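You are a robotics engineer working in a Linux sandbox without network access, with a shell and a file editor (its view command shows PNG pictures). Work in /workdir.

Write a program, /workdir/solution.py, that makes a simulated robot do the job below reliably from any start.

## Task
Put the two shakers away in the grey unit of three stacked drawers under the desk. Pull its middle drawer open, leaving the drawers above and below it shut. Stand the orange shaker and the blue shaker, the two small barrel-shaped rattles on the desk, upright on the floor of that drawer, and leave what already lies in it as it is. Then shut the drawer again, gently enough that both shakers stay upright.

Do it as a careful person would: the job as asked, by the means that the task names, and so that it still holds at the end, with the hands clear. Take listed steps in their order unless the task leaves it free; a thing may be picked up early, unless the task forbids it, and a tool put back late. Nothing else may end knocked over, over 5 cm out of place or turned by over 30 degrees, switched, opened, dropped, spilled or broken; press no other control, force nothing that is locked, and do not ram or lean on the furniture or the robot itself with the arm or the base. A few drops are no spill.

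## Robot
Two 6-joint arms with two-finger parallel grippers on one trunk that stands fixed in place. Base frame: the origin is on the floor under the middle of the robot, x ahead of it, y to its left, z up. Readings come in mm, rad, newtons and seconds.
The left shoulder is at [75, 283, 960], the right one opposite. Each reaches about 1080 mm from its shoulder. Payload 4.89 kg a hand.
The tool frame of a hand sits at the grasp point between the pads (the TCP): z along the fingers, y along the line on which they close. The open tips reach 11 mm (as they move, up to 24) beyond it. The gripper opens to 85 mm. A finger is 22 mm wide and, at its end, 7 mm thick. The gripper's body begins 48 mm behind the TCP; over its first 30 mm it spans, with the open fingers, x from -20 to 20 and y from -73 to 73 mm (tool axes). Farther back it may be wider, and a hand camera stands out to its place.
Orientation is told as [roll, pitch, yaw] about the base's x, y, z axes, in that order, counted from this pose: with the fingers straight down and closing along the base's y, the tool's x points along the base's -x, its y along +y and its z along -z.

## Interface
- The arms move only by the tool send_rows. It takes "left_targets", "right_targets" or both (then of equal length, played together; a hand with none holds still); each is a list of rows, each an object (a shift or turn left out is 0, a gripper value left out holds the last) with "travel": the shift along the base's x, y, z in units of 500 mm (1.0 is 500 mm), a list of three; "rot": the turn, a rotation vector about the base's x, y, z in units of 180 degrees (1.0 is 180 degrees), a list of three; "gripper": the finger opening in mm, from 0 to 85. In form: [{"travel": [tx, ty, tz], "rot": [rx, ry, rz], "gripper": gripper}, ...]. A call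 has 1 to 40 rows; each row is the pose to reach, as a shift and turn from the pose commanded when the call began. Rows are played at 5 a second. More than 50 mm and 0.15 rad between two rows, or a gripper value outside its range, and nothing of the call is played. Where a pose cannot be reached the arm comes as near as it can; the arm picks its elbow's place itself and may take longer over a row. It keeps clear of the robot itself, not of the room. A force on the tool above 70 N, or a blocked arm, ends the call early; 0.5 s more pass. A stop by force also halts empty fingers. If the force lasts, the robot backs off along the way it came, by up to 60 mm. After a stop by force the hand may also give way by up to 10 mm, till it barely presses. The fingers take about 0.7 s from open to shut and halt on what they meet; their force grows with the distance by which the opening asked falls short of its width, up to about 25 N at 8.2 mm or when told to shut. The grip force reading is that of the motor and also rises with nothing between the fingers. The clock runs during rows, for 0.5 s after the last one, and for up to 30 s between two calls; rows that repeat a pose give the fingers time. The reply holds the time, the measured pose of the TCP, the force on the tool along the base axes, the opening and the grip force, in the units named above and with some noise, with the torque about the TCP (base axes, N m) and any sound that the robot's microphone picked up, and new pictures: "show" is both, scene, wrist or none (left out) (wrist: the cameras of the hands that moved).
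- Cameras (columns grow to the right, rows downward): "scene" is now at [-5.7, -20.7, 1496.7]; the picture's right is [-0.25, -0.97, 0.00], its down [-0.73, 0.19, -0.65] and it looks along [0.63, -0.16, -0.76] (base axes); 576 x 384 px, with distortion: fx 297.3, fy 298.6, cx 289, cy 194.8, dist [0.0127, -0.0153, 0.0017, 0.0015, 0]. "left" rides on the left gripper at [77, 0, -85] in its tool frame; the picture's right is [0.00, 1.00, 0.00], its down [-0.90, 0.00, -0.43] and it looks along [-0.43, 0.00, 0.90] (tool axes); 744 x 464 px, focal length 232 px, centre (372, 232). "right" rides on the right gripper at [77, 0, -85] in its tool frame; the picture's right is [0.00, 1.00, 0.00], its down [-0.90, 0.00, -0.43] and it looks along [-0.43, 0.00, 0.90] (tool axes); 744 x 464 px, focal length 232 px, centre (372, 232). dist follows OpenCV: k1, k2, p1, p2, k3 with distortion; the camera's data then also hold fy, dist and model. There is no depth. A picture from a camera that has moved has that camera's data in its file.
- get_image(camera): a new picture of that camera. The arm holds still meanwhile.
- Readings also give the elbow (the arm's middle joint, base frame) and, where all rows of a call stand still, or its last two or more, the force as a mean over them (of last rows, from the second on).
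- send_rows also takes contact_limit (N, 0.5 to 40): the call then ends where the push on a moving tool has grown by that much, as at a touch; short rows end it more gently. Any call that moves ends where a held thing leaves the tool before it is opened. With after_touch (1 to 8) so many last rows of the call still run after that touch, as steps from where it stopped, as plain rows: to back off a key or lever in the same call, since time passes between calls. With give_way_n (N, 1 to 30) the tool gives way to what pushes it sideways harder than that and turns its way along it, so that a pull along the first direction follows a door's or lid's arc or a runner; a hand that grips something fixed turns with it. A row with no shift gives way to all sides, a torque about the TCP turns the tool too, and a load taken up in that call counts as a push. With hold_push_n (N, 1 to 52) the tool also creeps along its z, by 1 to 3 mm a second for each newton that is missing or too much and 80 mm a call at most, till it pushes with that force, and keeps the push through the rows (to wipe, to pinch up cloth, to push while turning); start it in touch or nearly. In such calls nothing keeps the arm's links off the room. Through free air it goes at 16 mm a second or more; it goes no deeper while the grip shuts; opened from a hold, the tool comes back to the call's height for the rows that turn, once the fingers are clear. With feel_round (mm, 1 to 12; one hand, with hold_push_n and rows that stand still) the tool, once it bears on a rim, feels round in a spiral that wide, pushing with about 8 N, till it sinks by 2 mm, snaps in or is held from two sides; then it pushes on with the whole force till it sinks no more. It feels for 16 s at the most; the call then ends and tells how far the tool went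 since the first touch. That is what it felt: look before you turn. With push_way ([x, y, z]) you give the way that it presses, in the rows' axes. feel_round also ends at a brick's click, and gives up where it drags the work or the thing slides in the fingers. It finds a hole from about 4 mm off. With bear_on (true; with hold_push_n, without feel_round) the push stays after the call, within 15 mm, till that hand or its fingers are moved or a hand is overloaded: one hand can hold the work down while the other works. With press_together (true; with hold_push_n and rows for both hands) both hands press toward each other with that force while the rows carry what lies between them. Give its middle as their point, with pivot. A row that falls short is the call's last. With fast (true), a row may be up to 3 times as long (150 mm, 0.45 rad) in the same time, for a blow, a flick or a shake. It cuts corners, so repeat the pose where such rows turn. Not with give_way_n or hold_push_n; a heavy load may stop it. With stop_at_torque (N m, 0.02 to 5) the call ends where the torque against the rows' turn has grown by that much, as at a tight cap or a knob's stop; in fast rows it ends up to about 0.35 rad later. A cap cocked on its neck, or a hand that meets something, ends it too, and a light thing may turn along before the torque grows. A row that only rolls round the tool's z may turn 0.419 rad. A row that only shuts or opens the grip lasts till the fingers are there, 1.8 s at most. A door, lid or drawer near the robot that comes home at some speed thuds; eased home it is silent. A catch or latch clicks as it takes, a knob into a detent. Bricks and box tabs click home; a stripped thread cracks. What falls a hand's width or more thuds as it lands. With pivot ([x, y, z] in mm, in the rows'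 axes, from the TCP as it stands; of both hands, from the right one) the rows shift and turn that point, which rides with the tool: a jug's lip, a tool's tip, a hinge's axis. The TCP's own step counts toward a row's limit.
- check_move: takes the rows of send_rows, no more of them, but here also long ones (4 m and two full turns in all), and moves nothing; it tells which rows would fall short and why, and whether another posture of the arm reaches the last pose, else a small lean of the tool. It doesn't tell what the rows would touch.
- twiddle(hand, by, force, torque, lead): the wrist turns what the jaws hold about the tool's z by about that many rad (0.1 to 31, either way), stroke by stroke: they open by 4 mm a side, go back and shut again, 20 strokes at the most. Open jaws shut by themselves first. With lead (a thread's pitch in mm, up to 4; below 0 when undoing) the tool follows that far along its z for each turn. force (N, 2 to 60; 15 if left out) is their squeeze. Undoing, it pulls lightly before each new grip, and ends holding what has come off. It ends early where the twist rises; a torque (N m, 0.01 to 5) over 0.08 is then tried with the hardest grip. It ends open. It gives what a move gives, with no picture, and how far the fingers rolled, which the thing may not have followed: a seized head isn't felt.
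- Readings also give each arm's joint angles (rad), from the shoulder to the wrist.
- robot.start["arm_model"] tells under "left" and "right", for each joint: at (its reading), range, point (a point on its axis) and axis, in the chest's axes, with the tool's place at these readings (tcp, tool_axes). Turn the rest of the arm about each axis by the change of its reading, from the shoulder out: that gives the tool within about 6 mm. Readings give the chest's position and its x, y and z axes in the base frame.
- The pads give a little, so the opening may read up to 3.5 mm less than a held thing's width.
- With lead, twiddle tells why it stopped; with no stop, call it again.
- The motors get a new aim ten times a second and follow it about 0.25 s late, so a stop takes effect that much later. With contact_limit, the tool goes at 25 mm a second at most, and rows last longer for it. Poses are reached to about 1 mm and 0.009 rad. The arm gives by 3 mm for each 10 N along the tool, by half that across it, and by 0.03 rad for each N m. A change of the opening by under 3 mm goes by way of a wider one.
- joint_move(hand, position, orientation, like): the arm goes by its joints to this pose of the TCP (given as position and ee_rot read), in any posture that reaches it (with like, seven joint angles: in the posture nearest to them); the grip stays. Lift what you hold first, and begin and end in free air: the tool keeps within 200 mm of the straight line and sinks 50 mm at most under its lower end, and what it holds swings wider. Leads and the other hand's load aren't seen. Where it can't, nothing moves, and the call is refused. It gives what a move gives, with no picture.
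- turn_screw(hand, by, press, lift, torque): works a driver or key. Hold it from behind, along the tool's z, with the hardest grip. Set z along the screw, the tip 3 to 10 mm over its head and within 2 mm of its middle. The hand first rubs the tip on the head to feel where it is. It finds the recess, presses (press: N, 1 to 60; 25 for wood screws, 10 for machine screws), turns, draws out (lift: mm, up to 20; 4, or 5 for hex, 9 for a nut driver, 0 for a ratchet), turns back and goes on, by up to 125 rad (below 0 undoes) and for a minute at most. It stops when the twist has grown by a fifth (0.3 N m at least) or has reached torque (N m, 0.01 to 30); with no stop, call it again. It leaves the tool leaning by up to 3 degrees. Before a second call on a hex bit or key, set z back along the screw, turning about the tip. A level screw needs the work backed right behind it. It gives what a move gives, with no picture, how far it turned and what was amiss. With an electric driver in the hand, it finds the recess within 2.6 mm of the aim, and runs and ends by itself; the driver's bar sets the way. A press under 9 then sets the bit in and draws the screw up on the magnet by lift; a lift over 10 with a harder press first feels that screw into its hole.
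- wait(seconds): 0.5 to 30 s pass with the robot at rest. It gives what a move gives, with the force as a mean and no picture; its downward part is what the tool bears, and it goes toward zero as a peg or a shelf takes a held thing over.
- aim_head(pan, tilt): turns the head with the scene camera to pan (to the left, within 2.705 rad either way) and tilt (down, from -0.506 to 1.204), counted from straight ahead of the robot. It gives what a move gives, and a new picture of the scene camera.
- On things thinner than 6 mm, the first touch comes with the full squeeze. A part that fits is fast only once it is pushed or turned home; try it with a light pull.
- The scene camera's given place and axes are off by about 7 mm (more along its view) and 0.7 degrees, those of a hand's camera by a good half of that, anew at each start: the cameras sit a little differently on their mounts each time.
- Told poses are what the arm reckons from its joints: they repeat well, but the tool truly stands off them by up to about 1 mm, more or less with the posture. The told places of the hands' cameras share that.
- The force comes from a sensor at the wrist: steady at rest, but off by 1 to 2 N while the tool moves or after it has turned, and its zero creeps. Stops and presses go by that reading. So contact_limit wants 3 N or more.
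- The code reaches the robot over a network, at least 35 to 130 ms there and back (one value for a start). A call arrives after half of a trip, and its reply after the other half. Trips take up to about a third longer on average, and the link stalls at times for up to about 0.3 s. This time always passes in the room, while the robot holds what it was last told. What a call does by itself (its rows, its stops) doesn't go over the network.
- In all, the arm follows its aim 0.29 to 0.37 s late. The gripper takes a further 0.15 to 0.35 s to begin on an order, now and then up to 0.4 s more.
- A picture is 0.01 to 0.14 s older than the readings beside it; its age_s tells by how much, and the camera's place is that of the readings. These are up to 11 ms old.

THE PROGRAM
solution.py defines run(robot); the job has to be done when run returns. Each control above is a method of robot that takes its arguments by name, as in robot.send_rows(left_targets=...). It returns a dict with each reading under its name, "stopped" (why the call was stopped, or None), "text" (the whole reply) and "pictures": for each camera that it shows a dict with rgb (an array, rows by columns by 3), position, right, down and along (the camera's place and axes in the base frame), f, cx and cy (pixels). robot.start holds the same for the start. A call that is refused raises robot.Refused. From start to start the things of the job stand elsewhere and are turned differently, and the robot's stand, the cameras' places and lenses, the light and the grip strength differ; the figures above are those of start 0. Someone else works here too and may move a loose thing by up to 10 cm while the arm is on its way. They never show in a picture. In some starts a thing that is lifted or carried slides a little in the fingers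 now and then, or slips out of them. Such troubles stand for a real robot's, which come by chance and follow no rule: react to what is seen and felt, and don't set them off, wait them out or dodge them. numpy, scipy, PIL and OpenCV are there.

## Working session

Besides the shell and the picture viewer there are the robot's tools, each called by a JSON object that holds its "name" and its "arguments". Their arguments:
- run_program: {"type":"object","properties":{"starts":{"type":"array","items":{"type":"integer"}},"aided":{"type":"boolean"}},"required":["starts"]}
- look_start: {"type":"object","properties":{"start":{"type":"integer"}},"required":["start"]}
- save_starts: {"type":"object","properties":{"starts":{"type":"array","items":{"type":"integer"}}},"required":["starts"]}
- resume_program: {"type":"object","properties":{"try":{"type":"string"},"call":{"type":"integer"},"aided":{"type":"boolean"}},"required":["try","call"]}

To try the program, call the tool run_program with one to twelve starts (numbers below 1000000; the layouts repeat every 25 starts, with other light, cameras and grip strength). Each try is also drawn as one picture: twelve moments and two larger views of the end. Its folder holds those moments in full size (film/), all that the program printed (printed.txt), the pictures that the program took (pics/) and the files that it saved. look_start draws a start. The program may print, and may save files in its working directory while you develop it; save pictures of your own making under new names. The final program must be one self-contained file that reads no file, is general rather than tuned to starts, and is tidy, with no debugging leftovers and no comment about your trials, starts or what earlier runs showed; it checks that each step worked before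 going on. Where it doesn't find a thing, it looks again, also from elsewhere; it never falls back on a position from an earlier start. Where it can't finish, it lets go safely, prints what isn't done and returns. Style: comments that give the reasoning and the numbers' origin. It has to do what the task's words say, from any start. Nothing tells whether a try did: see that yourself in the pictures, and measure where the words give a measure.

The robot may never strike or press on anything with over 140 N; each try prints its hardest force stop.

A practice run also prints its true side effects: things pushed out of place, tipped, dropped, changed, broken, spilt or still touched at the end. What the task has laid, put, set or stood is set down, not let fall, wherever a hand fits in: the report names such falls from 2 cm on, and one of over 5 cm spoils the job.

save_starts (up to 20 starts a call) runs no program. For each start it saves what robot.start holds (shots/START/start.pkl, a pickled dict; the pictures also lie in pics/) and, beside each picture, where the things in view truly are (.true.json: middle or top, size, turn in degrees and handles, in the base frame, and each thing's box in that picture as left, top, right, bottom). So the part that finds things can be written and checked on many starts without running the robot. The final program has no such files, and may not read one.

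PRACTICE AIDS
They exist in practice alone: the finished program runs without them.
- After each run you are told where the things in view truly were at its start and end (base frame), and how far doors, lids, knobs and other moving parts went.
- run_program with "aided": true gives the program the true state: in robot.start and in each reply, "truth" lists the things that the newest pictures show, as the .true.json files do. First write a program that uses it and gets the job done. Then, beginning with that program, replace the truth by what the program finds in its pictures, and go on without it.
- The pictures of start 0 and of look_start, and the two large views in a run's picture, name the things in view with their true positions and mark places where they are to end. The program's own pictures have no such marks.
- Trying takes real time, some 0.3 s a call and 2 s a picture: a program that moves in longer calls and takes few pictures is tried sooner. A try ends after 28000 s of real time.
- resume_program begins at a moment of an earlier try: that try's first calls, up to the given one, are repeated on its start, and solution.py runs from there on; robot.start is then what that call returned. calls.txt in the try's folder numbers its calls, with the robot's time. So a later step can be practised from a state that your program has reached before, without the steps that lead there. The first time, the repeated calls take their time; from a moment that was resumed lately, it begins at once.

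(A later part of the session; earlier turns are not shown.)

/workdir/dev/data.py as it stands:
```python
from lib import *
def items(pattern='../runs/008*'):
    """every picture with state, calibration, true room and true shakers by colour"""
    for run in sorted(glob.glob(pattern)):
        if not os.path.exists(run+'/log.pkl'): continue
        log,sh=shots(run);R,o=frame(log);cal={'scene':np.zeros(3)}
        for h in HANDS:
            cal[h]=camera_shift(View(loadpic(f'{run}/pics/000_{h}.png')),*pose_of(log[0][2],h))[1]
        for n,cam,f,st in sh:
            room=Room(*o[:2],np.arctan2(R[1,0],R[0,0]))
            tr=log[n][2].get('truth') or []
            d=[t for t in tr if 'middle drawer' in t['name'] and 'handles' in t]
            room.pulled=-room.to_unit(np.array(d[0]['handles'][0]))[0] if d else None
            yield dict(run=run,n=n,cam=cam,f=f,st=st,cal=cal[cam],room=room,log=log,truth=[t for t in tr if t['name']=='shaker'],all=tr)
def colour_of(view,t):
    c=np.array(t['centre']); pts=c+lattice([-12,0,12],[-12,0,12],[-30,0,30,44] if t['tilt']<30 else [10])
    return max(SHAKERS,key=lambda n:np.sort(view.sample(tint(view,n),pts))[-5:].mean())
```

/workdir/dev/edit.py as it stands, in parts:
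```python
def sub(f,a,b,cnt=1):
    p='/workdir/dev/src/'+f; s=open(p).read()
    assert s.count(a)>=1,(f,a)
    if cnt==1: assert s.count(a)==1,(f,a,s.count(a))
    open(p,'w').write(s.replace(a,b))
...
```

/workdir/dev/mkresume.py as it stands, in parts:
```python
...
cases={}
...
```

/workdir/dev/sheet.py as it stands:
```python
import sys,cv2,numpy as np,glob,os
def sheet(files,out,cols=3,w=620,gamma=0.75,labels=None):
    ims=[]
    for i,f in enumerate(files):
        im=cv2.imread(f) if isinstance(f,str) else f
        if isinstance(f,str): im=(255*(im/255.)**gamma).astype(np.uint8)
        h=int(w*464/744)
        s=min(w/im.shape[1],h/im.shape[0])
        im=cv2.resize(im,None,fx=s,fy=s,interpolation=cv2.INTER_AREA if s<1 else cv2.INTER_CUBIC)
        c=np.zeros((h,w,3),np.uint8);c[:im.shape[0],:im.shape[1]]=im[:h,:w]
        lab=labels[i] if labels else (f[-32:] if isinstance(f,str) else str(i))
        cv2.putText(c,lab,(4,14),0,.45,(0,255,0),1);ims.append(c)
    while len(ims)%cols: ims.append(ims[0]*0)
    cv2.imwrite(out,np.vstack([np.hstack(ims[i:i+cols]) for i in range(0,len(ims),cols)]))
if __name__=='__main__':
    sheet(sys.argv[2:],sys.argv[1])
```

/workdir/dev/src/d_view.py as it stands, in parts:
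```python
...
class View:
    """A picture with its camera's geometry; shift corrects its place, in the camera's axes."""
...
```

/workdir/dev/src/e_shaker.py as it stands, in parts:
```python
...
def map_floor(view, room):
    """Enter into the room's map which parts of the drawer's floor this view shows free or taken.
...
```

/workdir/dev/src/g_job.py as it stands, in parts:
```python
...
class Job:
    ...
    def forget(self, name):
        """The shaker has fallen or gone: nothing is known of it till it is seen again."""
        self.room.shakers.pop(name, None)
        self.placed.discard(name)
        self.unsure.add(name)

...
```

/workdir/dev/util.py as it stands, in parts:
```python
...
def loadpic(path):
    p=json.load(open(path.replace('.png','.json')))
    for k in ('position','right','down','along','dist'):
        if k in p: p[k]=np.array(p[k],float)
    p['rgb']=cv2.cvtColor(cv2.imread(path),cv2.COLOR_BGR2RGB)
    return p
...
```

```bash
cd /workdir/dev; cat src/g_job.py
```

```text
# ---------------------------------------------------------------- the job

SHAKERS = ("orange", "blue")
# Shares of a shaker's outline that must show. The things in the drawer reach 0.2, and a
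# shaker seen end-on in its shade 0.33; on the desk, a mug seen from afar reaches 0.4.
SEEN, SEEN_AFAR = 0.28, 0.45
BAR_SEEN = 0.35         # anything but the bars scores below 0.25


class Job:
    """The steps of the task, each with its checks."""

    def __init__(self, robot):
        self.driver, self.room = Driver(robot), None
        self.bar = None         # (hand, position when shut, axes) of the grip on the bar
        self.sighting = {}      # the view in which each shaker was last found
        self.placed = set()     # the shakers that were last set down, and have not fallen since
        self.unsure = set()     # those of which it is not known which end is the cap
        self.regrips = 4        # how often a shaker that has slid may still be taken afresh

    # ------------------------------------------------------------ looking

    def make_way(self, hand):
        """Only one arm works at a time."""
        self.driver.travel(other_hand(hand), rest_joints(other_hand(hand)))

    def hand_views(self, points, eyes):
        """Views of the points from one of the eyes after another (both in the unit's frame)."""
        points, eyes = self.room.to_base(points), list(self.room.to_base(eyes))
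        while choice := viewpoint(self.driver, points, eyes):
            rank, hand, q = choice
            note('eye', self.room.to_unit(eyes[rank]), hand)
            del eyes[rank]
            self.make_way(hand)
            self.driver.travel(hand, q)
            yield self.driver.look(hand)

    def head_views(self, directions):
        """The head's views in these directions (pan, tilt), with both arms drawn back."""
        for hand in HANDS:
            if self.room:
                self.driver.travel(hand, rest_joints(hand))
            else:
                # The hands start well above the desk, and this only takes them up and back.
                self.driver.follow(hand, tool_pose(hand, joint_line(self.driver.joints(hand), rest_joints(hand))))
        for pan, tilt in directions:
            yield View(self.driver.call("aim_head", pan=float(pan), tilt=float(tilt))["pictures"]["scene"])

    def locate_unit(self):
        """Find the three bars with the head, good to some 40 mm, then with a hand, to some 5."""
        for view in chain([View(self.driver.now["pictures"]["scene"])],
                          self.head_views([(0, 0.9), (0.5, 0.9), (-0.5, 0.9), (0, 1.15), (0, 0.65)])):
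            score, pose = find_unit(view, np.array([700.0, 0.0]), 600, np.radians(np.arange(-88, 89, 4)))
            note('unit', score, pose)
            if score > BAR_SEEN:
                break
        else:
            raise Failed("the head camera does not show the drawer unit")
        room = self.room = self.driver.room = Room(*pose)
        eyes = [(-330, 0, 600), (-330, 100, 640), (-330, -100, 640), (-280, 0, 540), (-280, 150, 560)]
        for view in self.hand_views(lattice([0], [-130, 130], BAR_HEIGHTS), eyes):
            score, pose = find_unit(view, room.origin, 90, room.yaw + np.radians(np.arange(-10, 11, 2)))
            note('unit', score, pose)
            if score > BAR_SEEN + 0.1:
                room.place(*pose)
                return
        raise Failed("the hand cameras do not show the unit's bars")

    def look_for(self, view, name, level, reach=None):
        """Note the shaker's pose if the view shows it at this level, within reach of its last place."""
        known = self.room.shakers.get(name)
        if level == DESK_TOP:
            low, high = np.array([DESK_EDGE - 10, DESK_END - 10]), np.array([375.0, 520.0])
        else:
            low = self.room.floor_corner() + 12
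            high = np.array([DRAWER_INSIDE[1] - self.room.pulled - 12, -low[1]])
        if reach:
            place = self.room.to_unit(known.centre)[:2]
            low, high = np.maximum(np.minimum(place, high) - reach, low), np.minimum(np.maximum(place, low) + reach, high)
        score, shaker = find_shaker(view, name, self.room, low, high, level)
        if score < (SEEN_AFAR if level == DESK_TOP and not reach else SEEN):
            return False
        # Both ends look alike, so the cap is taken to be where it was; at the start, on top.
        agreement = shaker.axis @ (known.axis if known else UP)
        shaker.axis *= -1 if agreement < 0 else 1
        if abs(agreement) < 0.7:
            self.unsure.add(name)
            self.placed.discard(name)
        self.room.shakers[name], self.sighting[name] = shaker, view
        return True

    def look_again(self, view, name):
        """Correct the shaker's pose from close by. It may have been moved by up to 100 mm meanwhile."""
        known = self.room.shakers[name]
        score, shaker = find_again(view, name, known)
        note('again', round(score, 2))
        # Where no more is asked than whether it is still there, less of its outline will do.
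        if score < (SEEN_AFAR if known.level == DESK_TOP else SEEN - 0.06):
            return self.look_for(view, name, known.level, 130)
        self.room.shakers[name] = shaker
        return True

    def in_drawer(self, name):
        return name in self.room.shakers and self.room.shakers[name].level == DRAWER_FLOOR

    def stowed(self, name):
        return name in self.placed - self.unsure and self.in_drawer(name) and self.room.shakers[name].upright

    def survey_drawer(self):
        """See where the drawer's floor is free, and the shakers that are or may be in it."""
        room = self.room
        wanted = {name for name in SHAKERS if self.in_drawer(name) or (name in self.unsure and name not in room.shakers)}
        u, v = room.floor_corner() + [140, 0]
        eyes = [(u, 0, 660), (u - 50, 0, 660), (u, 70, 660), (u, -70, 660), (u, 0, 760), (u + 60, 0, 700)]
        for view in islice(self.hand_views(lattice(np.linspace(u - 130, -30, 4), [v, 0, -v], [DRAWER_FLOOR]), eyes), 4):
            wanted = {name for name in wanted if not self.look_for(view, name, DRAWER_FLOOR)}
            map_floor(view, room)
            roomy = len(resting_places(room, DRAWER_FLOOR, None)[0]) > 10
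            note('spots', len(resting_places(room, DRAWER_FLOOR, None)[0]), wanted)
            if not wanted and (roomy or all(map(self.stowed, SHAKERS))):
                return
        for name in wanted:
            self.forget(name)

    def survey_desk(self, name):
        """Look over the desk till this shaker is seen, and note the other, which may be in the way."""
        def part(left, right):
            v = (left + right) / 2
            eyes = [(-40, v, 1130), (-120, v, 1130), (-40, v + 120, 1130), (-120, v + 150, 1130)]
            return islice(self.hand_views(lattice([0, 150, 300], np.linspace(right, left, 4), [DESK_TOP + 45]), eyes), 1)

        wanted = {other for other in SHAKERS if not self.in_drawer(other)}
        x, y, z = self.room.to_base([100, 0, DESK_TOP]) - self.driver.robot.start["pictures"]["scene"]["position"]
        for view in chain(part(350, -350), part(0, -400), part(500, 0),
                          self.head_views([(np.arctan2(y, x), np.arctan2(-z, np.hypot(x, y)))])):
            wanted = {other for other in wanted if not self.look_for(view, other, DESK_TOP)}
            if not wanted:
                return
        if name in wanted:
            self.forget(name)

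    def forget(self, name):
        """The shaker has fallen or gone: nothing is known of it till it is seen again."""
        self.room.shakers.pop(name, None)
        self.placed.discard(name)
        self.unsure.add(name)

    def inspect(self, name):
        """Look at a fallen shaker from close and from several sides: how it rests, and its label."""
        room, first, views = self.room, self.room.shakers[name], [self.sighting[name]]
        centre = room.to_unit(first.centre)
        if first.stands:
            rays = turned(UP, np.radians([0, 120, 240, 60, 180, 300])) @ [115, 0, 150]
        else:
            # The last eye is for one that has rolled under the desk.
            rays = turned(first.axis @ room.axes, np.radians([0, 45, -45])) @ (195 * UP)
            rays = np.vstack([rays, [-150, 0, 150]])
        for view in self.hand_views(centre[None], centre + rays):
            views.append(view)
            shaker = room.shakers[name] = find_resting(views, name, first)
            sense = label_sense(view, find_again(view, name, shaker)[1])
            note('label', sense)
            if name in self.unsure and abs(sense) >= 5:
                shaker.axis *= np.sign(sense)
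                self.unsure.remove(name)
            if name not in self.unsure:
                break
        # The label may face the floor. It is sought once more when the shaker stands.
        if first.stands:
            self.unsure.discard(name)

    # ------------------------------------------------------------ the drawer

    def bar_pose(self):
        hand, shut, axes = self.bar
        return hand, shut - self.room.pulled * self.room.inward, axes

    def standoff(self):
        """How far before the bar the hand waits. With the drawer out, the column leaves less room."""
        return np.interp(self.room.pulled, [0, 300], [80, 45])

    def face_bar(self):
        hand, position, axes = self.bar_pose()
        self.make_way(hand)
        self.driver.travel(hand, joints_for(hand, position - self.standoff() * axes[:, 2], axes), BAR_OPENING)

    def bar_offset(self):
        """How far the bar stands inward of its expected place, as the hand before it sees it."""
        hand, u = self.bar[0], -self.room.pulled
        eyes = [(u - 120, 0, 600), (u - 60, 80, 620), (u - 60, -80, 620)]
        for view in chain([self.driver.look(hand)], self.hand_views(lattice([u], [-90, 90], BAR_HEIGHTS[1:2]), eyes)):
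            score, offset = find_bar(view, self.room, 25)
            note('bar', score, offset)
            if score > BAR_SEEN + 0.1:
                return offset
        raise Failed("the middle drawer's bar is not where it should be")

    def take_bar(self):
        """Close the fingers on the bar, and return the hand."""
        driver, room = self.driver, self.room
        for _ in range(3):
            self.face_bar()
            offset = self.bar_offset()
            if room.pulled == 0:
                # While the drawer is shut, what is in doubt is the unit's own place.
                room.place(*room.to_base([offset, 0, 0])[:2], room.yaw)
                self.bar = (self.bar[0], self.bar[1] + offset * room.inward, self.bar[2])
            elif abs(offset) > 4:
                room.pulled -= offset
            self.face_bar()
            hand, position, axes = self.bar_pose()
            if not driver.move_to(hand, position, axes, step=15, contact_limit=8):
                driver.set_opening(hand, 0)
                if self.holds(hand, 2 * BAR_RADIUS):
                    return hand
            self.leave_bar()
        raise Failed("the fingers do not get hold of the bar")

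    def leave_bar(self):
        hand = self.bar[0]
        self.driver.set_opening(hand, BAR_OPENING)
        self.driver.move_by(hand, -self.standoff() * self.bar[2][:, 2], step=20)

    def holds(self, hand, width):
        # The pads give, so the opening reads up to 3.5 mm less than the width.
        return -5 < self.driver.opening(hand) - width < 4

    def open_drawer(self):
        driver, room = self.driver, self.room
        *self.bar, pull = bar_grip(driver)
        for _ in range(3):
            hand = self.take_bar()
            shut = self.bar[1]
            # Slowly out of the catch; after that the hand gives way to follow the runners.
            if room.pulled > 20 or not driver.move_to(hand, shut - 20 * room.inward, step=5):
                driver.move_to(hand, shut - pull * room.inward, step=20, give_way_n=5)
            position, axes = driver.pose(hand)
            room.pulled = max(0.0, (shut - position) @ room.inward)
            held = self.holds(hand, 2 * BAR_RADIUS)
            note('pulled', room.to_unit(position) - room.to_unit(shut), driver.force(hand))
            if held and room.pulled > 200:
                # The way that the hand went tells the unit's direction better than a picture.
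                room.place(*room.origin[:2], np.arctan2(*(shut - position)[1::-1]))
                self.bar = (hand, np.r_[shut[:2], position[2]], axes)
            self.leave_bar()
            if held and room.pulled > pull - 25:
                return
        raise Failed("the middle drawer does not come out far enough")

    def shut_drawer(self):
        driver, room = self.driver, self.room
        for _ in range(3):
            hand = self.take_bar()
            shut, home = self.bar[1], False
            # 80 mm a second, reached gradually, is far from tipping a shaker (3.5 m/s2); the last
            # 25 mm, where the catch takes, go at 15 mm a second and end at the first firm touch.
            if room.pulled < 30 or not driver.move_to(hand, shut - 25 * room.inward, step=16, give_way_n=5):
                home = driver.move_to(hand, shut + 12 * room.inward, step=3, contact_limit=10)
            room.pulled = max(0.0, (shut - driver.pose(hand)[0]) @ room.inward)
            note('shut', room.pulled, bool(home))
            self.leave_bar()
            # Touch and sight must both put it where it began, as far as they can tell: 5 mm.
            if home and room.pulled < 5 and self.bar_offset() - room.pulled > -5:
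                room.pulled = 0.0
                return
        raise Failed("the middle drawer does not shut")

    # ------------------------------------------------------------ the shakers

    def plan(self, name):
        shaker = self.room.shakers[name]
        if shaker.upright and shaker.level == DESK_TOP:
            return plan_transfer(self.driver, name)
        return plan_righting(self.driver, name) or (None if shaker.stands else plan_nudge(self.driver, name))

    def approach(self, name, move):
        """Bring the hand to the start of the move, looking twice on the way in. False if that is off."""
        driver, room, hand = self.driver, self.room, move.hand
        planned, start, axes = room.shakers[name], move.positions[0].copy(), move.frames[0]
        self.make_way(hand)
        driver.travel(hand, joints_for(hand, start - HOVER * axes[:, 2], axes), move.opening)
        for back in (HOVER / 2, 0):
            seen = self.look_again(driver.look(hand), name)
            shaker = room.shakers[name]
            shift = shaker.centre - planned.centre
            note('near', back, shift, shaker.axis @ planned.axis)
            if not seen or np.linalg.norm(shift) > 12 or shaker.axis @ planned.axis < 0.98:
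                break
            # Fingertips that are to press on it stop 6 mm above it.
            goal = start + shift - back * axes[:, 2] + (0 if move.opening else 6) * UP
            touched = driver.move_to(hand, goal, axes, step=15, contact_limit=6)
            missing = np.linalg.norm(driver.pose(hand)[0] - goal)
            if touched and (back or missing > 8):
                note('TOUCH', missing)
                break
        else:
            # The move begins where the hand has got to, and joins the planned one on the way.
            fading = np.linspace(1, 0, len(move.positions)) ** 4
            move.positions += np.outer(fading, driver.pose(hand)[0] - start)
            return True
        driver.move_to(hand, start - HOVER * axes[:, 2], step=20)
        return False

    def nudge(self, name, move):
        """Press lightly on the lying shaker and roll it."""
        driver, hand = self.driver, move.hand
        stroke = (move.positions[-1] - move.positions[0]) * [1, 1, 0]
        if driver.move_by(hand, -15 * UP, step=3, contact_limit=3):
            driver.move_by(hand, stroke, step=2, hold_push_n=4, push_way=[0, 0, -1])
        driver.move_by(hand, -HOVER * move.frames[0][:, 2], step=20)

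    def carry(self, name, move):
        """Grip the shaker, take it along the move and set it down at its end, or where it is safe."""
        driver, room, hand = self.driver, self.room, move.hand
        driver.set_opening(hand, 0)
        if not self.holds(hand, 2 * SHAKER_RADIUS):
            note('MISSED')
            driver.set_opening(hand, move.opening)
            driver.move_by(hand, -HOVER * move.frames[0][:, 2], step=20)
            return
        self.placed.discard(name)
        u, height = room.to_unit(move.positions)[:, 0], move.positions[:, 2]
        lifted = np.argmax(height > min(height[0] + LOW_RISE, height.max()) - 1)
        # It may slide down unseen, so the last 55 mm are left to the sense of touch.
        aside = np.linalg.norm((move.positions - move.positions[-1])[:, :2], axis=1) > 1
        turning = np.abs(move.frames - move.frames[-1]).max((1, 2)) > 0.01
        last = np.flatnonzero(np.r_[True, (aside | turning)[:-1]] | (height >= min(height[-1] + 55, height.max() - 5)))[-1]
        legs = [(0, last, 30)]
        if height[0] > UNIT_TOP > height[-1]:
            # The grip is checked at the desk's edge, against a picture of it as it was taken.
            gate = np.flatnonzero(u > min(u[0], GATE) - 1)[-1]
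            gripped = find_slide(driver.look(hand), name, driver.pose(hand)[0])
            legs = [(0, gate, 30), (gate, last, 45)]
        for first, end, step in legs:
            stopped = driver.follow(hand, move.part(first, end), step)
            if not self.holds(hand, 2 * SHAKER_RADIUS):
                note('LOST', stopped, room.to_unit(driver.pose(hand)[0]))
                self.forget(name)
                return driver.withdraw(hand, name)
            if stopped:
                here = np.argmin(np.linalg.norm(move.positions - driver.pose(hand)[0], axis=1))
                if here > lifted:
                    driver.follow(hand, move.part(here, lifted), step=20)
                return self.set_down(name, move, 0)
            if end < last and self.regrips:
                score, slide = find_slide(driver.look(hand), name, driver.pose(hand)[0])
                note('slide', gripped, score, slide)
                if abs(slide - gripped[1]) > 5 or score < 0.6 * gripped[0]:
                    self.regrips -= 1
                    return self.set_down(name, move, 0)
        self.set_down(name, move, -1)

    def set_down(self, name, move, index):
        """Lower the shaker till it rests, which is due at the height of this pose of the move."""
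        driver, hand, height = self.driver, move.hand, move.positions[index, 2]
        for _ in range(4):
            before = driver.pose(hand)[0]
            touched = driver.move_to(hand, np.r_[before[:2], height - 15], step=5, contact_limit=4)
            position, axes = driver.pose(hand)
            note('down', position[2] - height, bool(touched))
            # An early touch may be the sensor's noise: it counts if the next try gets no further.
            if not touched or position[2] < height + 4 or before[2] - position[2] < 3:
                break
        if self.holds(hand, 2 * SHAKER_RADIUS):
            shaker, turn = self.room.shakers[name], axes @ move.frames[0].T
            centre = np.r_[position[:2], height] + turn @ (shaker.centre - move.positions[0])
            self.room.shakers[name] = Shaker(centre, turn @ shaker.axis)
            # One that has slid far has more fallen than been set down, and is taken once more.
            if touched and position[2] < height + 20:
                self.placed.add(name)
        else:
            note('LOST low')
            self.forget(name)
        driver.set_opening(hand, min(move.opening, RELEASE_OPENING))
        driver.withdraw(hand, name)

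    def advance(self, name):
        """Take a shaker one step nearer to its place. False if that comes to nothing."""
        if name in self.unsure or self.in_drawer(name) or not self.room.shakers[name].stands:
            self.inspect(name)
        if self.stowed(name):
            return True
        for _ in range(3):
            move = self.plan(name)
            if not move:
                break
            if self.approach(name, move):
                (self.carry if move.opening else self.nudge)(name, move)
                return True
        return False

    def stow_shakers(self):
        """Look, move one shaker and look again, till both stand in the drawer or nothing helps."""
        steps, fruitless = Counter(), Counter()
        while True:
            self.survey_drawer()
            left = [name for name in SHAKERS if not self.stowed(name) and fruitless[name] < 3 and steps[name] < 20]
            if not left:
                return
            # One that has fallen into the drawer comes first, while there is most room for it.
            name = min(left, key=lambda name: (fruitless[name] > 1, not self.in_drawer(name)))
            if not self.in_drawer(name):
                self.survey_desk(name)
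            steps[name] += 1
            if name not in self.room.shakers or not self.advance(name):
                fruitless[name] += 1

    def let_go(self):
        """After a step has broken off: set down what is held, and leave the bar."""
        for hand in HANDS:
            if self.holds(hand, 2 * SHAKER_RADIUS):
                position = self.driver.pose(hand)[0]
                level = DESK_TOP if self.room.to_unit(position)[0] > DESK_EDGE and position[2] > DESK_TOP else DRAWER_FLOOR
                self.driver.move_to(hand, np.r_[position[:2], level + 25], step=5, contact_limit=4)
                self.driver.set_opening(hand, NARROW_OPENING)
                self.driver.move_by(hand, 70 * UP, step=15)
            elif self.bar and hand == self.bar[0] and self.holds(hand, 2 * BAR_RADIUS):
                self.leave_bar()

    def clear_hands(self):
        for hand in HANDS:
            self.driver.travel(hand, rest_joints(hand))


def run(robot):
    job, undone = Job(robot), []

    def attempt(*steps):
        try:
            for step in steps:
                step()
        except (Failed, robot.Refused) as trouble:
            undone.append(str(trouble))
            note(_tb.format_exc())
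            if step != job.let_go:
                attempt(job.let_go)

    attempt(job.locate_unit, job.open_drawer, job.stow_shakers)
    undone += [f"the {name} shaker does not stand in the drawer" for name in SHAKERS
               if not (job.room and job.stowed(name))]
    if job.room and job.room.pulled:
        attempt(job.shut_drawer)
        if job.room.pulled:
            undone.append("the middle drawer is still open")
    if job.room:
        attempt(job.clear_hands)
    print("Not done: " + "; ".join(undone) if undone else "Both shakers stand in the middle drawer, and it is shut.")
```

```bash
cd /workdir/dev; cat dbg.py build.sh x_resume.py | head -150; cat x_drop.py; cat tr.sh; ls ../runs | tail -30; ls ../runs/022_start32 ../runs/022_start32/pics
```

```text
# ======== development logging (not part of the final program)
import pickle as _pickle, time as _time, traceback as _tb
class _Spy:
    def __init__(s, robot):
        s._r = robot; s.start = robot.start; s.Refused = robot.Refused; s.log = []; s.n = 0
        s.log.append(('start', {}, s._slim(robot.start)))
    def unit(s, c):
        if 'fixed' in s.__dict__: return s.fixed.to_unit(np.array(c, float)).round().tolist()
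        d = [t for t in s.start['truth'] if 'middle drawer' in t['name'] and 'handles' in t]
        if not d: return c
        return Room(*d[0]['handles'][0][:2], np.arctan2(-d[0]['axis'][1], -d[0]['axis'][0])).to_unit(np.array(c, float)).round().tolist()
    def _slim(s, rep):
        return {k: v for k, v in rep.items() if k != 'pictures'}
    def __getattr__(s, name):
        def f(**kw):
            rep = getattr(s._r, name)(**kw); s.n += 1
            s.log.append((name, kw, s._slim(rep)))
            h = 'left' if 'left_targets' in kw else 'right' if 'right_targets' in kw else None
            with open('trace.txt', 'a') as o:
                if h:
                    print(s.n, name, h, len(kw[h + '_targets']), {k: v for k, v in kw.items() if 'targets' not in k}, 't', rep['t'], rep[h + '_position'], 'F', rep[h + '_contact_force'], 'w', rep[h + '_width'], 'g', rep[h + '_grasp_force'], 'STOP ' + str(rep['stopped']) if rep['stopped'] else '', {k: v for k, v in rep.items() if 'sound' in k}, file=o)
                else: print(s.n, name, kw, file=o)
                tr = [(s.unit(t['centre']), t.get('tilt')) for t in rep.get('truth', []) or [] if t['name'] == 'shaker']
                if tr and rep.get('pictures'): print('      truth', tr, file=o)
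            return rep
        return f
def note(*a):
    with open('trace.txt', 'a') as o: print('   #', *a, file=o)
_run = run
def run(robot):
    np.set_printoptions(precision=2, suppress=True, linewidth=200)
    spy = _Spy(robot); t0 = _time.process_time()
    try: _run(spy)
    except Exception: print(_tb.format_exc())
    finally:
        _pickle.dump(spy.log, open('log.pkl', 'wb')); note('cpu', _time.process_time() - t0)
cd /workdir/dev; cat src/*.py "$@" > ../solution.py; python3 -m py_compile ../solution.py && wc -l ../solution.py


# ======== practice only: take over the state of an earlier try
_CASES = {110.6: {'room': [767.0, 116.0, 0.7853981633974483], 'pulled': 361.3315651863258, 'cal': {'left': [-0.5, -10.5, 2.0], 'right': [1.5, 1.25, -4.0]}, 'fallen': 'blue', 'placed': ['orange']}, 179.2: {'room': [696.0, 116.0, 0.7853981633974483], 'pulled': 384.66608896548183, 'cal': {'left': [1.5, 1.0, 3.0], 'right': [-1.0, -1.0, 2.5]}, 'fallen': 'orange', 'placed': []}, 119.8: {'room': [674.0, 40.0, -0.0], 'pulled': 331.0, 'cal': {'left': [-5.5, -4.0, -0.75], 'right': [4.25, -0.5, 1.75]}, 'fallen': 'orange', 'placed': []}, 169.9: {'room': [731.0, 81.0, 0.7853981633974483], 'pulled': 381.8376618407357, 'cal': {'left': [1.0, 3.5, 7.25], 'right': [-2.25, 4.0, -0.5]}, 'fallen': 'blue', 'placed': ['orange']}}
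def _init(self, robot):
    self.robot, self.now, self.room = robot, dict(robot.start), None
    self.random = np.random.default_rng(0)
    self.case = _CASES[min(_CASES, key=lambda t: abs(t - robot.start['t']))]
    self.shifts = {h: [np.array(self.case['cal'][h])] * 5 for h in HANDS}
    robot.start['pictures'] = dict(robot.start.get('pictures') or {}, scene=self.call('get_image', camera='scene')['pictures']['scene'])
    robot.fixed = Room(*self.case['room'])
Driver.__init__ = _init
def _locate(self):
    self.room = self.driver.room = Room(*self.driver.case['room'])
def _open(self):
    case = self.driver.case
    *self.bar, pull = bar_grip(self.driver)
    self.room.pulled = case['pulled']
    self.forget(case['fallen'])
    for name in case['placed']:
        self.placed.add(name); self.room.shakers[name] = Shaker(self.room.to_base([-220, -50, 357]))
Job.locate_unit, Job.open_drawer = _locate, _open


# ======== practice only: stage a fallen shaker by opening the hand above the drawer
_follow = Driver.follow
_state = {'n': 0}
def _staged(self, hand, path, step=40.0, opening=None, **options):
    if step == 45:
        _state['n'] += 1
        rng = np.random.default_rng(int(abs(self.now['t']) * 1000))
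        if _state.setdefault('which', 1 + int(rng.random() < 0.5)) == _state['n']:
            k = np.argmax(path[0][:, 2] < rng.uniform(520, 700))
            _follow(self, hand, (path[0][:k], path[1][:k]), step)
            p, f = self.pose(hand)
            tip = rng.normal(0, 1, 3) * [1, 1, 0]
            self.move_to(hand, p, turned(unit(tip), 0.3) @ f)
            self.set_opening(hand, 60)
            self.set_opening(hand, 0)
            note('STAGED', self.room.to_unit(p))
            return 'staged'
    return _follow(self, hand, path, step, opening, **options)
Driver.follow = _staged
# compact view of a trace: tr.sh folder from to
awk -v a=$2 -v b=$3 '/^[0-9]/{n=$1} n>=a && n<=b' /workdir/runs/$1/trace.txt | sed -E 's/([0-9]\.[0-9]{2})[0-9]+/\1/g; s/; the commanded pose.*//; s/stopped in row ([0-9]+) \((left|right) hand\)/r\1/; s/the force on the tool changed by as much as was asked/touch/; s/send_rows //; s/ \{\}//g; s/\.0([],)])/\1/g; s/np.float64//g; s/get_image .*: /pic /; s/contact_limit/cl/' | cut -c1-170
008_start33
008_start34
008_start35
008_start36
008_start37
008_start38
008_start39
008_start40
008_start41
008_start42
009_start36
010_start43
010_start44
010_start45
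010_start46
011_start47
011_start48
011_start49
011_start50
012_start47
013_start47
014_start50
015_start47
016_start50
017_start47
018_start47
019_start32
020_start49
021_start32
022_start32
../runs/022_start32:
calls.txt
film
film.png
log.pkl
pics
printed.txt
solution.py
trace.txt

../runs/022_start32/pics:
064_scene.json
064_scene.png
066_left.json
066_left.png
069_left.json
069_left.png
073_right.json
073_right.png
079_left.json
079_left.png
081_left.json
081_left.png
090_right.json
090_right.png
092_right.json
092_right.png
096_left.json
096_left.png
098_left.json
098_left.png
106_left.json
106_left.png
108_left.json
108_left.png
112_right.json
112_right.png
114_right.json
114_right.png
122_right.json
122_right.png
124_right.json
124_right.png
128_left.json
128_left.png
130_left.json
130_left.png
139_left.json
139_left.png
142_left.json
142_left.png
145_left.json
145_left.png
147_left.json
147_left.png
156_left.json
156_left.png
158_left.json
158_left.png
162_right.json
162_right.png
164_right.json
164_right.png
167_right.json
167_right.png
169_right.json
169_right.png
176_right.json
176_right.png
180_left.json
180_left.png
188_left.json
188_left.png
```

```bash
cd /workdir/dev; cat lib.py | head -60; cat t_floor.py | head -50; sh tr.sh 022_start32 0 12
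```

```text
import os,sys,time
from util import *
from runlog import *
from sheet import sheet
_src=''.join(open(f'/workdir/dev/src/{f}').read() for f in sorted(os.listdir('/workdir/dev/src')) if f.endswith('.py'))
def note(*a):
    if a!=(None,): print('   #',*a)
exec(compile(_src,'SRC','exec'))
np.set_printoptions(precision=2,suppress=True,linewidth=200)
def pose_of(st,h):
    return np.array(st[h+'_position'],float),Rotation.from_euler('xyz',st[h+'_ee_rot']).as_matrix()@FINGERS_DOWN
from data import *
ims=[]
for run in sorted(glob.glob('../runs/006*'))[:8]:
    its=list(items(run));row=[]
    for it in its[3:5]:
        st=it['st'];R,o=it['R'],it['o'];room=Room(o[0],o[1],np.arctan2(R[1,0],R[0,0]))
        pulled=[t['now'] for t in st['truth'] if t['name']=='middle drawer unit drawer'][0]
        v=View(loadpic(it['f']),it['cal'])
        u=np.arange(50,480,1.5);w=np.arange(-185,186,1.5)
        P=room.to_base(lattice(u-pulled,w,[312.])).reshape(len(u),len(w),3)
        L=v.sample(v.light,P)
        rgb=np.stack([v.sample(v.log[...,k],P) for k in(2,1,0)],-1)
        thin=v.sample(cv2.morphologyEx(v.light,cv2.MORPH_BLACKHAT,np.ones((5,5),np.uint8)),P)
        row+=[np.clip(np.exp(rgb)-8,0,255).astype(np.uint8),np.clip(thin*1500,0,255).astype(np.uint8)[...,None].repeat(3,2)]
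    ims.append(np.hstack(row))
cv2.imwrite('../view/a.png',np.vstack([np.hstack(ims[i:i+2]) for i in range(0,8,2)]))
1 pic 'scene'}
      truth [([215, -140, 332], 90), ([581, -277, 795], 0)]
   # bar grip 0.48 left [ -3.86  30.   372.6 ] [ 0.64  0.   -0.77] 330.0
   # eye [-121.    0.  660.] left
2 left 3 t 122.8 [485.5, 23.5, 567.7] F [5.5, 1.5, -1.8] w 84.8 g 0.1 
3 pic 'left'}
      truth [([-116, -140, 332], 90), ([250, -277, 795], 0)]
   # fit orange (0.12, [-85, -146, 357]) (0.59, [-112, -139, 333])
   # spots 49 set()
   # eye [-121.97   -1.85  470.89] left
4 left 14 t 126.6 [544, -74.2, 447.2] F [4.3, -0.1, -1.7] w 84.8 g 0.1 
5 pic 'left'}
      truth [([-116, -140, 332], 90), ([250, -277, 795], 0)]
   # resting [-1.07  1.38  0.75] 0.99 -0.09
   # label 11.0
   # nudge [-6.69 35.37  0.  ] left [20.  0. -1.  0.  4.] 0.81
   # nudge [-6.69 35.37  0.  ] right [20.  0. -1.  0.  4.] 0.81
6 left 32 t 136.1 [429.7, 470.6, 1079.1] F [-0.6, -0.6, -0.6] w 85.2 g 0.1 
7 right 27 t 143.0 [560.3, -60.9, 473.5] F [-0.5, 3.2, 1.2] w 0.0 g 16.5 
8 pic 'right'}
      truth [([-116, -140, 332], 90), ([250, -277, 795], 0)]
   # again 0.75
   # near 50.0 [-4.6 -1.9  0. ] 0.97
9 right 3 t 144.5 [560.5, -61, 473.6] F [-0.2, 3.4, 0.9] w 0.0 g 16.1 
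   # nudge [ 1.28 35.98  0.  ] left [20.  0.  1.  0.  4.] 0.88
10 right 22 t 150.6 [429.3, -469, 1079.7] F [1, 0.5, -0.3] w 84.8 g 0.1 
11 left 27 t 157.9 [549, -63, 472.9] F [-4.6, -0.4, 0.3] w 0.0 g 16.3 
12 pic 'left'}
      truth [([-116, -140, 332], 90), ([250, -277, 795], 0)]
   # again 0.55
   # near 50.0 [ 0.9 -4.5  0. ] 0.99
```

View /workdir/runs/022_start32/pics/069_left.png

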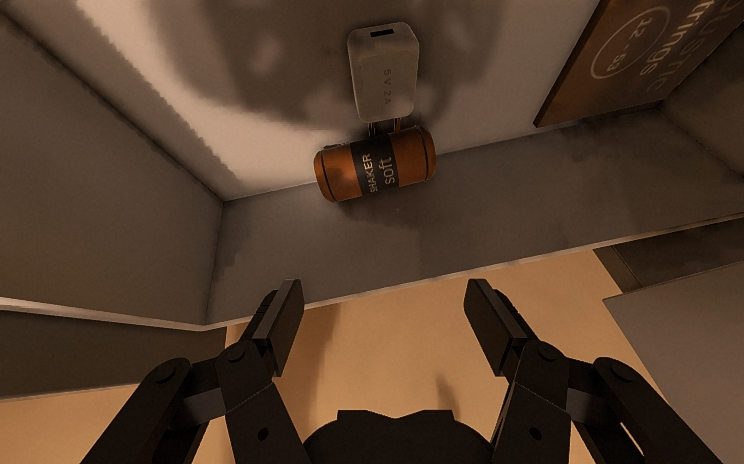

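```bash
cd /workdir/dev; cat mkresume.py; cat data.py; cat runlog.py; sh tr.sh 008_start32 0 52 | grep -v truth | head -70
```

```text
"""harness that takes over the state of earlier aided runs: mkresume.py run:call:fallen[:placed] ..."""
from data import *
import sys
cases={}
for a in sys.argv[1:]:
    run,call,fallen,*placed=a.split(':');run='../runs/'+run;call=int(call)
    log=pickle.load(open(run+'/log.pkl','rb'));R,o=frame(log)
    room=Room(*o[:2],np.arctan2(R[1,0],R[0,0]))
    d=[t for n in range(call) for t in log[n][2].get('truth') or [] if 'middle drawer' in t['name'] and 'handles' in t][-1]
    cal={h:camera_shift(View(loadpic(f'{run}/pics/000_{h}.png')),*pose_of(log[0][2],h))[1].round(2).tolist() for h in HANDS}
    cases[log[call][2]['t']]=dict(room=[float(o[0]),float(o[1]),float(room.yaw)],pulled=float(-room.to_unit(np.array(d['handles'][0]))[0]),cal=cal,fallen=fallen,placed=placed)
open('x_resume.py','w').write('''

# ======== practice only: take over the state of an earlier try
_CASES = %r
def _init(self, robot):
    self.robot, self.now, self.room = robot, dict(robot.start), None
    self.random = np.random.default_rng(0)
    self.case = _CASES[min(_CASES, key=lambda t: abs(t - robot.start['t']))]
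    self.shifts = {h: [np.array(self.case['cal'][h])] * 5 for h in HANDS}
    robot.start['pictures'] = dict(robot.start.get('pictures') or {}, scene=self.call('get_image', camera='scene')['pictures']['scene'])
    robot.fixed = Room(*self.case['room'])
Driver.__init__ = _init
def _locate(self):
    self.room = self.driver.room = Room(*self.driver.case['room'])
def _open(self):
    case = self.driver.case
    *self.bar, pull = bar_grip(self.driver)
    self.room.pulled = case['pulled']
    self.forget(case['fallen'])
    for name in case['placed']:
        self.placed.add(name); self.room.shakers[name] = Shaker(self.room.to_base([-220, -50, 357]))
Job.locate_unit, Job.open_drawer = _locate, _open
''' % cases)
print(cases)
from lib import *
def items(pattern='../runs/008*'):
    """every picture with state, calibration, true room and true shakers by colour"""
    for run in sorted(glob.glob(pattern)):
        if not os.path.exists(run+'/log.pkl'): continue
        log,sh=shots(run);R,o=frame(log);cal={'scene':np.zeros(3)}
        for h in HANDS:
            cal[h]=camera_shift(View(loadpic(f'{run}/pics/000_{h}.png')),*pose_of(log[0][2],h))[1]
        for n,cam,f,st in sh:
            room=Room(*o[:2],np.arctan2(R[1,0],R[0,0]))
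            tr=log[n][2].get('truth') or []
            d=[t for t in tr if 'middle drawer' in t['name'] and 'handles' in t]
            room.pulled=-room.to_unit(np.array(d[0]['handles'][0]))[0] if d else None
            yield dict(run=run,n=n,cam=cam,f=f,st=st,cal=cal[cam],room=room,log=log,truth=[t for t in tr if t['name']=='shaker'],all=tr)
def colour_of(view,t):
    c=np.array(t['centre']); pts=c+lattice([-12,0,12],[-12,0,12],[-30,0,30,44] if t['tilt']<30 else [10])
    return max(SHAKERS,key=lambda n:np.sort(view.sample(tint(view,n),pts))[-5:].mean())
import pickle,glob,os,re,json,numpy as np
from util import *
def frame(log):
    d=[t for t in log[0][2]['truth'] if 'middle drawer' in t['name'] and 'handles' in t][0]
    u=-np.array(d['axis']);u/=np.linalg.norm(u);h=d['handles'][0]
    return np.array([u,np.cross([0,0,1],u),[0,0,1]]).T,np.array([h[0],h[1],0.])
def shots(run):
    """(call number, camera, picture path, state) of the pictures after the start"""
    log=pickle.load(open(run+'/log.pkl','rb'))
    files=sorted(f for f in glob.glob(run+'/pics/*.png') if not os.path.basename(f).startswith('000'))
    out=[];state={};k=0
    for n,(name,kw,rep) in enumerate(log):
        state={**state,**rep}
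        if name in('get_image','aim_head'):
            out.append((n,kw.get('camera','scene'),files[k],state));k+=1
    assert k==len(files),(run,k,len(files))
    return log,out
   # unit 0.88 [674.    51.31  -0.03]
   # eye (-330, 0, 600) left
1 right 11 t 4.0 [430, -469.6, 1079.5] F [0.2, 0.6, 0] w 85.2 g 0.1 
2 left 36 t 13.8 [382.5, 60.3, 491.5] F [4.5, 1.7, -1.3] w 85.2 g 0.0 
3 pic 'left'}
   # unit 0.74 [680.41  41.02   0.02]
   # bar grip 0.55 left [ -3.86  30.   372.6 ] [ 0.64  0.   -0.77] 330.0
4 left 16 t 19.6 [623.9, 69.4, 434.1] F [3.3, -0.6, -0.8] w 34.0 g 0.0 
5 pic 'left'}
   # bar 0.88 -6.83
6 left 3 t 21.1 [618.2, 69.6, 433.8] F [4, -0.3, -1.2] w 34.0 g 0.0 
7 left 8 {'cl': 8} t 25.2 [669.1, 71.2, 372.6] F [-0.4, 0.4, 0.2] w 34.0 g 0.0 
8 left 1 t 26.5 [669.4, 71.2, 372.9] F [-0.6, 0.9, 0] w 11.6 g 19.7 
9 left 7 t 28.7 [650.1, 71.1, 372.9] F [2.9, 3.4, 2.3] w 11.6 g 19.7 
10 left 18 {'give_way_n': 5} t 33.0 [338.7, 71.2, 373.1] F [3.8, 1.4, -5.9] w 11.6 g 19.3 
   # pulled [-330.44    6.19    0.5 ] [ 3.8  1.4 -5.9]
11 left 1 t 35.0 [338.6, 71.2, 373.1] F [0.6, -0.5, 1] w 34.3 g 0.0 
12 left 5 t 36.8 [309.3, 70.9, 409.8] F [0.5, -0.3, 0.9] w 34.3 g 0.1 
   # eye ((-120.44), 0, 660) left
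13 left 25 t 43.3 [487.3, 22.4, 568.2] F [0.7, 1.6, -0.3] w 84.8 g 0.1 
14 pic 'left'}
   # floor 0.09 -1.0
   # fit orange (0.15, [27, -92, 357]) (0.31, [46, -85, 333])
   # fit blue (0.03, [41, -128, 357]) (0.08, [65, -118, 333])
   # eye (-40, 0, 1130) left
15 left 16 t 47.7 [624.9, 41.1, 1015.4] F [0.7, 1.7, 0.1] w 84.8 g 0.1 
16 pic 'left'}
   # fit orange (0.83, [163, 243, 795]) (0.51, [181, 263, 771])
   # fit blue (0.92, [257, -279, 795]) (0.55, [408, 289, 771])
   # transfer orange left 0.0 -1.3 -2.49 [-180.44  -52.    367.  ]
17 left 29 t 56.4 [837.8, 282.1, 904.9] F [-3.8, -1.2, 2.3] w 84.8 g 0.2 
18 pic 'left'}
   # fit orange (0.73, [160, 237, 795]) (0.26, [219, 224, 771])
   # fit blue (0, [279, -165, 795]) (0.02, [227, -161, 771])
   # near 100.0 [-3.56 -5.8   0.  ] False
19 left 6 {'cl': 6} t 59.6 [833.6, 276.4, 855.5] F [-0.1, 0.8, -0.4] w 84.8 g 0.0 
20 pic 'left'}
   # fit orange (0.85, [159, 239, 795]) (0.36, [185, 243, 771])
   # near 50.0 [-4.1  -3.95  0.  ] None
21 left 6 {'cl': 6} t 62.7 [833.1, 278.7, 804.7] F [0.1, -0.4, -0.1] w 84.8 g 0.1 
22 pic 'left'}
   # fit orange (0.86, [161, 238, 795]) (0.35, [222, 250, 771])
   # near 0 [-2.71 -4.8   0.  ] None
23 left 3 t 64.3 [834.8, 277.3, 804.9] F [0.1, 0.3, 0.7] w 84.8 g 0.1 
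24 left 1 t 66.7 [834.8, 277.2, 805.1] F [-0.7, 0.3, 0.7] w 41.1 g 19.2 
25 left 13 t 70.0 [723.4, 27.1, 825] F [3.3, 0.6, -1.5] w 41.1 g 19.9 
26 pic 'left'}
   # slide 0.77 21.29
27 left 8 {'cl': 4} t 71.4 [723.4, 27.1, 824.9] F [0.1, -0.1, 0.7] w 41.1 g 19.8 STOP r3: touch
   # down 19.89 True
28 left 1 t 72.9 [723.4, 27.1, 825] F [0, -0.2, -0.1] w 66.5 g 0.1 
29 left 7 t 75.1 [723.1, 27.2, 885] F [-0.3, -0.2, 0] w 66.5 g 0.1 
   # eye ((-120.44), 0, 660) left
30 left 21 t 80.6 [487.2, 22.2, 568.4] F [2.2, -0.1, -0.2] w 85.2 g 0.1 
31 pic 'left'}
   # floor 0.09 -1.0
   # fit orange (0.14, [27, -92, 357]) (0.31, [45, -85, 333])
   # fit blue (0.03, [40, -128, 357]) (0.03, [56, -121, 333])
   # eye (-40, 0, 1130) left
32 left 15 t 84.7 [625.4, 38.9, 1015.5] F [1.9, 0.4, -0.9] w 85.2 g 0.1 
33 pic 'left'}
   # fit orange (0.62, [55, -12, 795]) (0.26, [102, -29, 771])
   # fit blue (0.91, [257, -278, 795]) (0.53, [407, 290, 771])
   # transfer orange left 0.0 -1.26 -2.46 [-180.44  -52.    367.  ]
34 left 29 t 94.0 [728.2, 27.2, 904.8] F [-3.1, -0.8, 1.4] w 85.2 g 0.0 
35 pic 'left'}
   # fit orange (0.68, [49, -12, 795]) (0.25, [102, -6, 771])
   # fit blue (0.55, [248, -273, 795]) (0.32, [263, -291, 771])
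   # near 100.0 [-5.4  -0.99  0.  ] False
36 left 6 {'cl': 6} t 97.1 [723.2, 26, 855] F [-0.3, 0, 0.8] w 85.2 g 0.1 
```

```bash
cd /workdir/dev; python3 - <<'E'
from edit import *
sub('mkresume.py',"""    cases[log[call][2]['t']]=dict(""","""    it=next(it for it in items(run) if it['cam']!='scene' and (it['room'].pulled or 0)>200)
    map_floor(View(loadpic(it['f']),it['cal']),it['room'])
    import zlib,base64
    free=base64.b64encode(zlib.compress(it['room'].free.tobytes())).decode()
    cv2.imwrite('../view/free_%s.png'%os.path.basename(run),it['room'].free.astype(np.uint8)*255)
    cases[log[call][2]['t']]=dict(free=free,""")
sub('mkresume.py',"""    self.forget(case['fallen'])""","""    import zlib, base64
    self.room.free[:] = np.frombuffer(zlib.decompress(base64.b64decode(case['free'])), bool).reshape(self.room.free.shape)
    self.forget(case['fallen'])""")
sub('mkresume.py',"print(cases)","print(list(cases))")
E
cat edit.py; python3 mkresume.py 011_start49:47:blue:orange 011_start48:69:orange 008_start32:48:orange 008_start38:70:blue:orange; sh build.sh x_resume.py dbg.py
```

```text
def sub(f,a,b,cnt=1):
    p='/workdir/dev/src/'+f; s=open(p).read()
    assert s.count(a)>=1,(f,a)
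    if cnt==1: assert s.count(a)==1,(f,a,s.count(a))
    open(p,'w').write(s.replace(a,b))
def between(f,a,b,new):
    """replace from the start of a up to (not including) b; b None = end of file"""
    p='/workdir/dev/src/'+f; s=open(p).read()
    assert s.count(a)==1,(f,a,s.count(a))
    i=s.index(a); j=len(s) if b is None else s.index(b,i+1)
    open(p,'w').write(s[:i]+new+s[j:])
{110.6: {'room': [767.0, 116.0, 0.7853981633974483], 'pulled': 361.3315651863258, 'cal': {'left': [-0.5, -10.5, 2.0], 'right': [1.5, 1.25, -4.0]}, 'fallen': 'blue', 'placed': ['orange']}, 179.2: {'room': [696.0, 116.0, 0.7853981633974483], 'pulled': 384.66608896548183, 'cal': {'left': [1.5, 1.0, 3.0], 'right': [-1.0, -1.0, 2.5]}, 'fallen': 'orange', 'placed': []}, 119.8: {'room': [674.0, 40.0, -0.0], 'pulled': 331.0, 'cal': {'left': [-5.5, -4.0, -0.75], 'right': [4.25, -0.5, 1.75]}, 'fallen': 'orange', 'placed': []}, 169.9: {'room': [731.0, 81.0, 0.7853981633974483], 'pulled': 381.8376618407357, 'cal': {'left': [1.0, 3.5, 7.25], 'right': [-2.25, 4.0, -0.5]}, 'fallen': 'blue', 'placed': ['orange']}}
1671 ../solution.pyTraceback (most recent call last):
  File "<stdin>", line 2, in <module>
  File "/workdir/dev/edit.py", line 2, in sub
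    p='/workdir/dev/src/'+f; s=open(p).read()
                               ~~~~^^^
FileNotFoundError: [Errno 2] No such file or directory: '/workdir/dev/src/mkresume.py'
```

```bash
cd /workdir/dev; python3 - <<'E'
from edit import *
sub('../mkresume.py',"""    cases[log[call][2]['t']]=dict(""","""    it=next(it for it in items(run) if it['cam']!='scene' and (it['room'].pulled or 0)>200)
    map_floor(View(loadpic(it['f']),it['cal']),it['room'])
    import zlib,base64
    free=base64.b64encode(zlib.compress(it['room'].free.tobytes())).decode()
    cv2.imwrite('../view/free_%s.png'%os.path.basename(run),it['room'].free.astype(np.uint8)*255)
    cases[log[call][2]['t']]=dict(free=free,""")
sub('../mkresume.py',"""    self.forget(case['fallen'])""","""    import zlib, base64
    self.room.free[:] = np.frombuffer(zlib.decompress(base64.b64decode(case['free'])), bool).reshape(self.room.free.shape)
    self.forget(case['fallen'])""")
sub('../mkresume.py',"print(cases)","print(list(cases))")
E
python3 mkresume.py 011_start49:47:blue:orange 011_start48:69:orange 008_start32:48:orange 008_start38:70:blue:orange; sh build.sh x_resume.py dbg.py
python3 - <<'E'
import cv2,glob,numpy as np
ims=[cv2.imread(f) for f in sorted(glob.glob('/workdir/view/free_*.png'))]
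cv2.imwrite('/workdir/view/a.png',cv2.resize(np.hstack([np.pad(i,((2,2),(2,2),(0,0)),constant_values=128) for i in ims]),None,fx=1.5,fy=1.5,interpolation=0))
E
```

```text
[110.6, 179.2, 119.8, 169.9]
1673 ../solution.py
```

View /workdir/view/a.png

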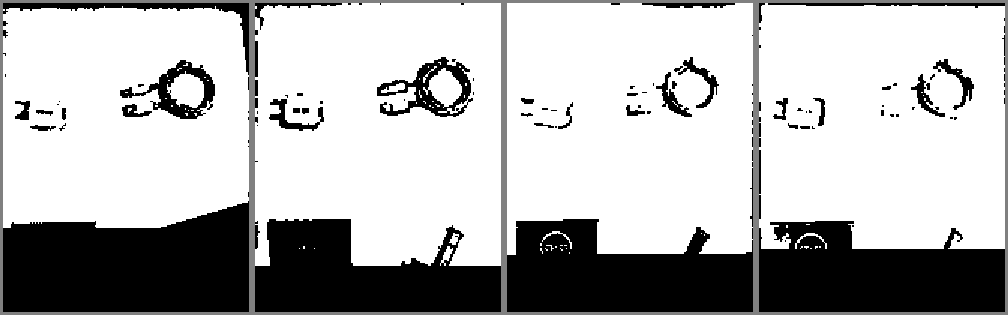

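{"name": "resume_program", "arguments": {"try": "008_start32", "call": 48, "aided": true}}

```text
start 32: the program ran to its end; ended at 584 s after 154 calls; force stops 0; side effects: none; picture: runs/023_start32/film.png
truly, at the start (base frame, mm): middle drawer unit drawer middle [888.0, 40.0, 349.0], slid to 0.0 (shut 0.0, open 405.0); shaker middle [835.0, 279.0, 795.0], turned -64.0 degrees; shaker middle [924.0, -237.0, 795.0], turned -159.0 degrees; guitar pick middle [969.0, -219.0, 751.0], turned -90.0 degrees; guitar pick middle [1013.0, -265.0, 751.0], turned -40.0 degrees; marker middle [958.0, 198.0, 757.0], turned -86.0 degrees; tin lid middle [1000.0, -140.0, 778.0], turned -90.0 degrees; pen middle [959.0, 404.0, 754.0], turned -93.0 degrees; drive middle [1018.0, 290.0, 808.0], turned -90.0 degrees; pick tin middle [1000.0, -140.0, 765.0], turned -90.0 degrees; guitar pick middle [1059.0, -222.0, 751.0], turned 10.0 degrees; copy button middle [1025.0, 412.0, 805.0], slid to -0.0 (shut 0.0, open 2.0); charger switch middle [1007.0, 136.0, 780.0], turned to -12.0 degrees (shut -12.0, open 12.0); drive middle [1060.0, 290.0, 808.0], turned -90.0 degrees
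truly, at the end (base frame, mm): middle drawer unit drawer middle [888.0, 40.0, 349.0], slid to 0.0 (shut 0.0, open 405.0)
truly, parts that move: middle drawer unit drawer slides from 0 (shut) to 405 (open) mm: 0 at the start, 0 to 331.1 on the way, 0 at the end; copy button slides from 0 (shut) to 2 (open) mm: -0 at the start, -0 to -0 on the way, -0 at the end; charger switch turns from -12 (shut) to 12 (open) degrees: -12 at the start, -12 to -12 on the way, -12 at the end; top drawer unit drawer slides from 0 (shut) to 405 (open) mm: 0 at the start, 0 to 0 on the way, 0 at the end; bottom drawer unit drawer slides from 0 (shut) to 405 (open) mm: 0 at the start, 0 to 0 on the way, 0 at the end; second spring contact slides from 0 (shut) to 4 (open) mm: -0 at the start, -0 to -0 on the way, -0 at the end
Both shakers stand in the middle drawer, and it is shut.
```

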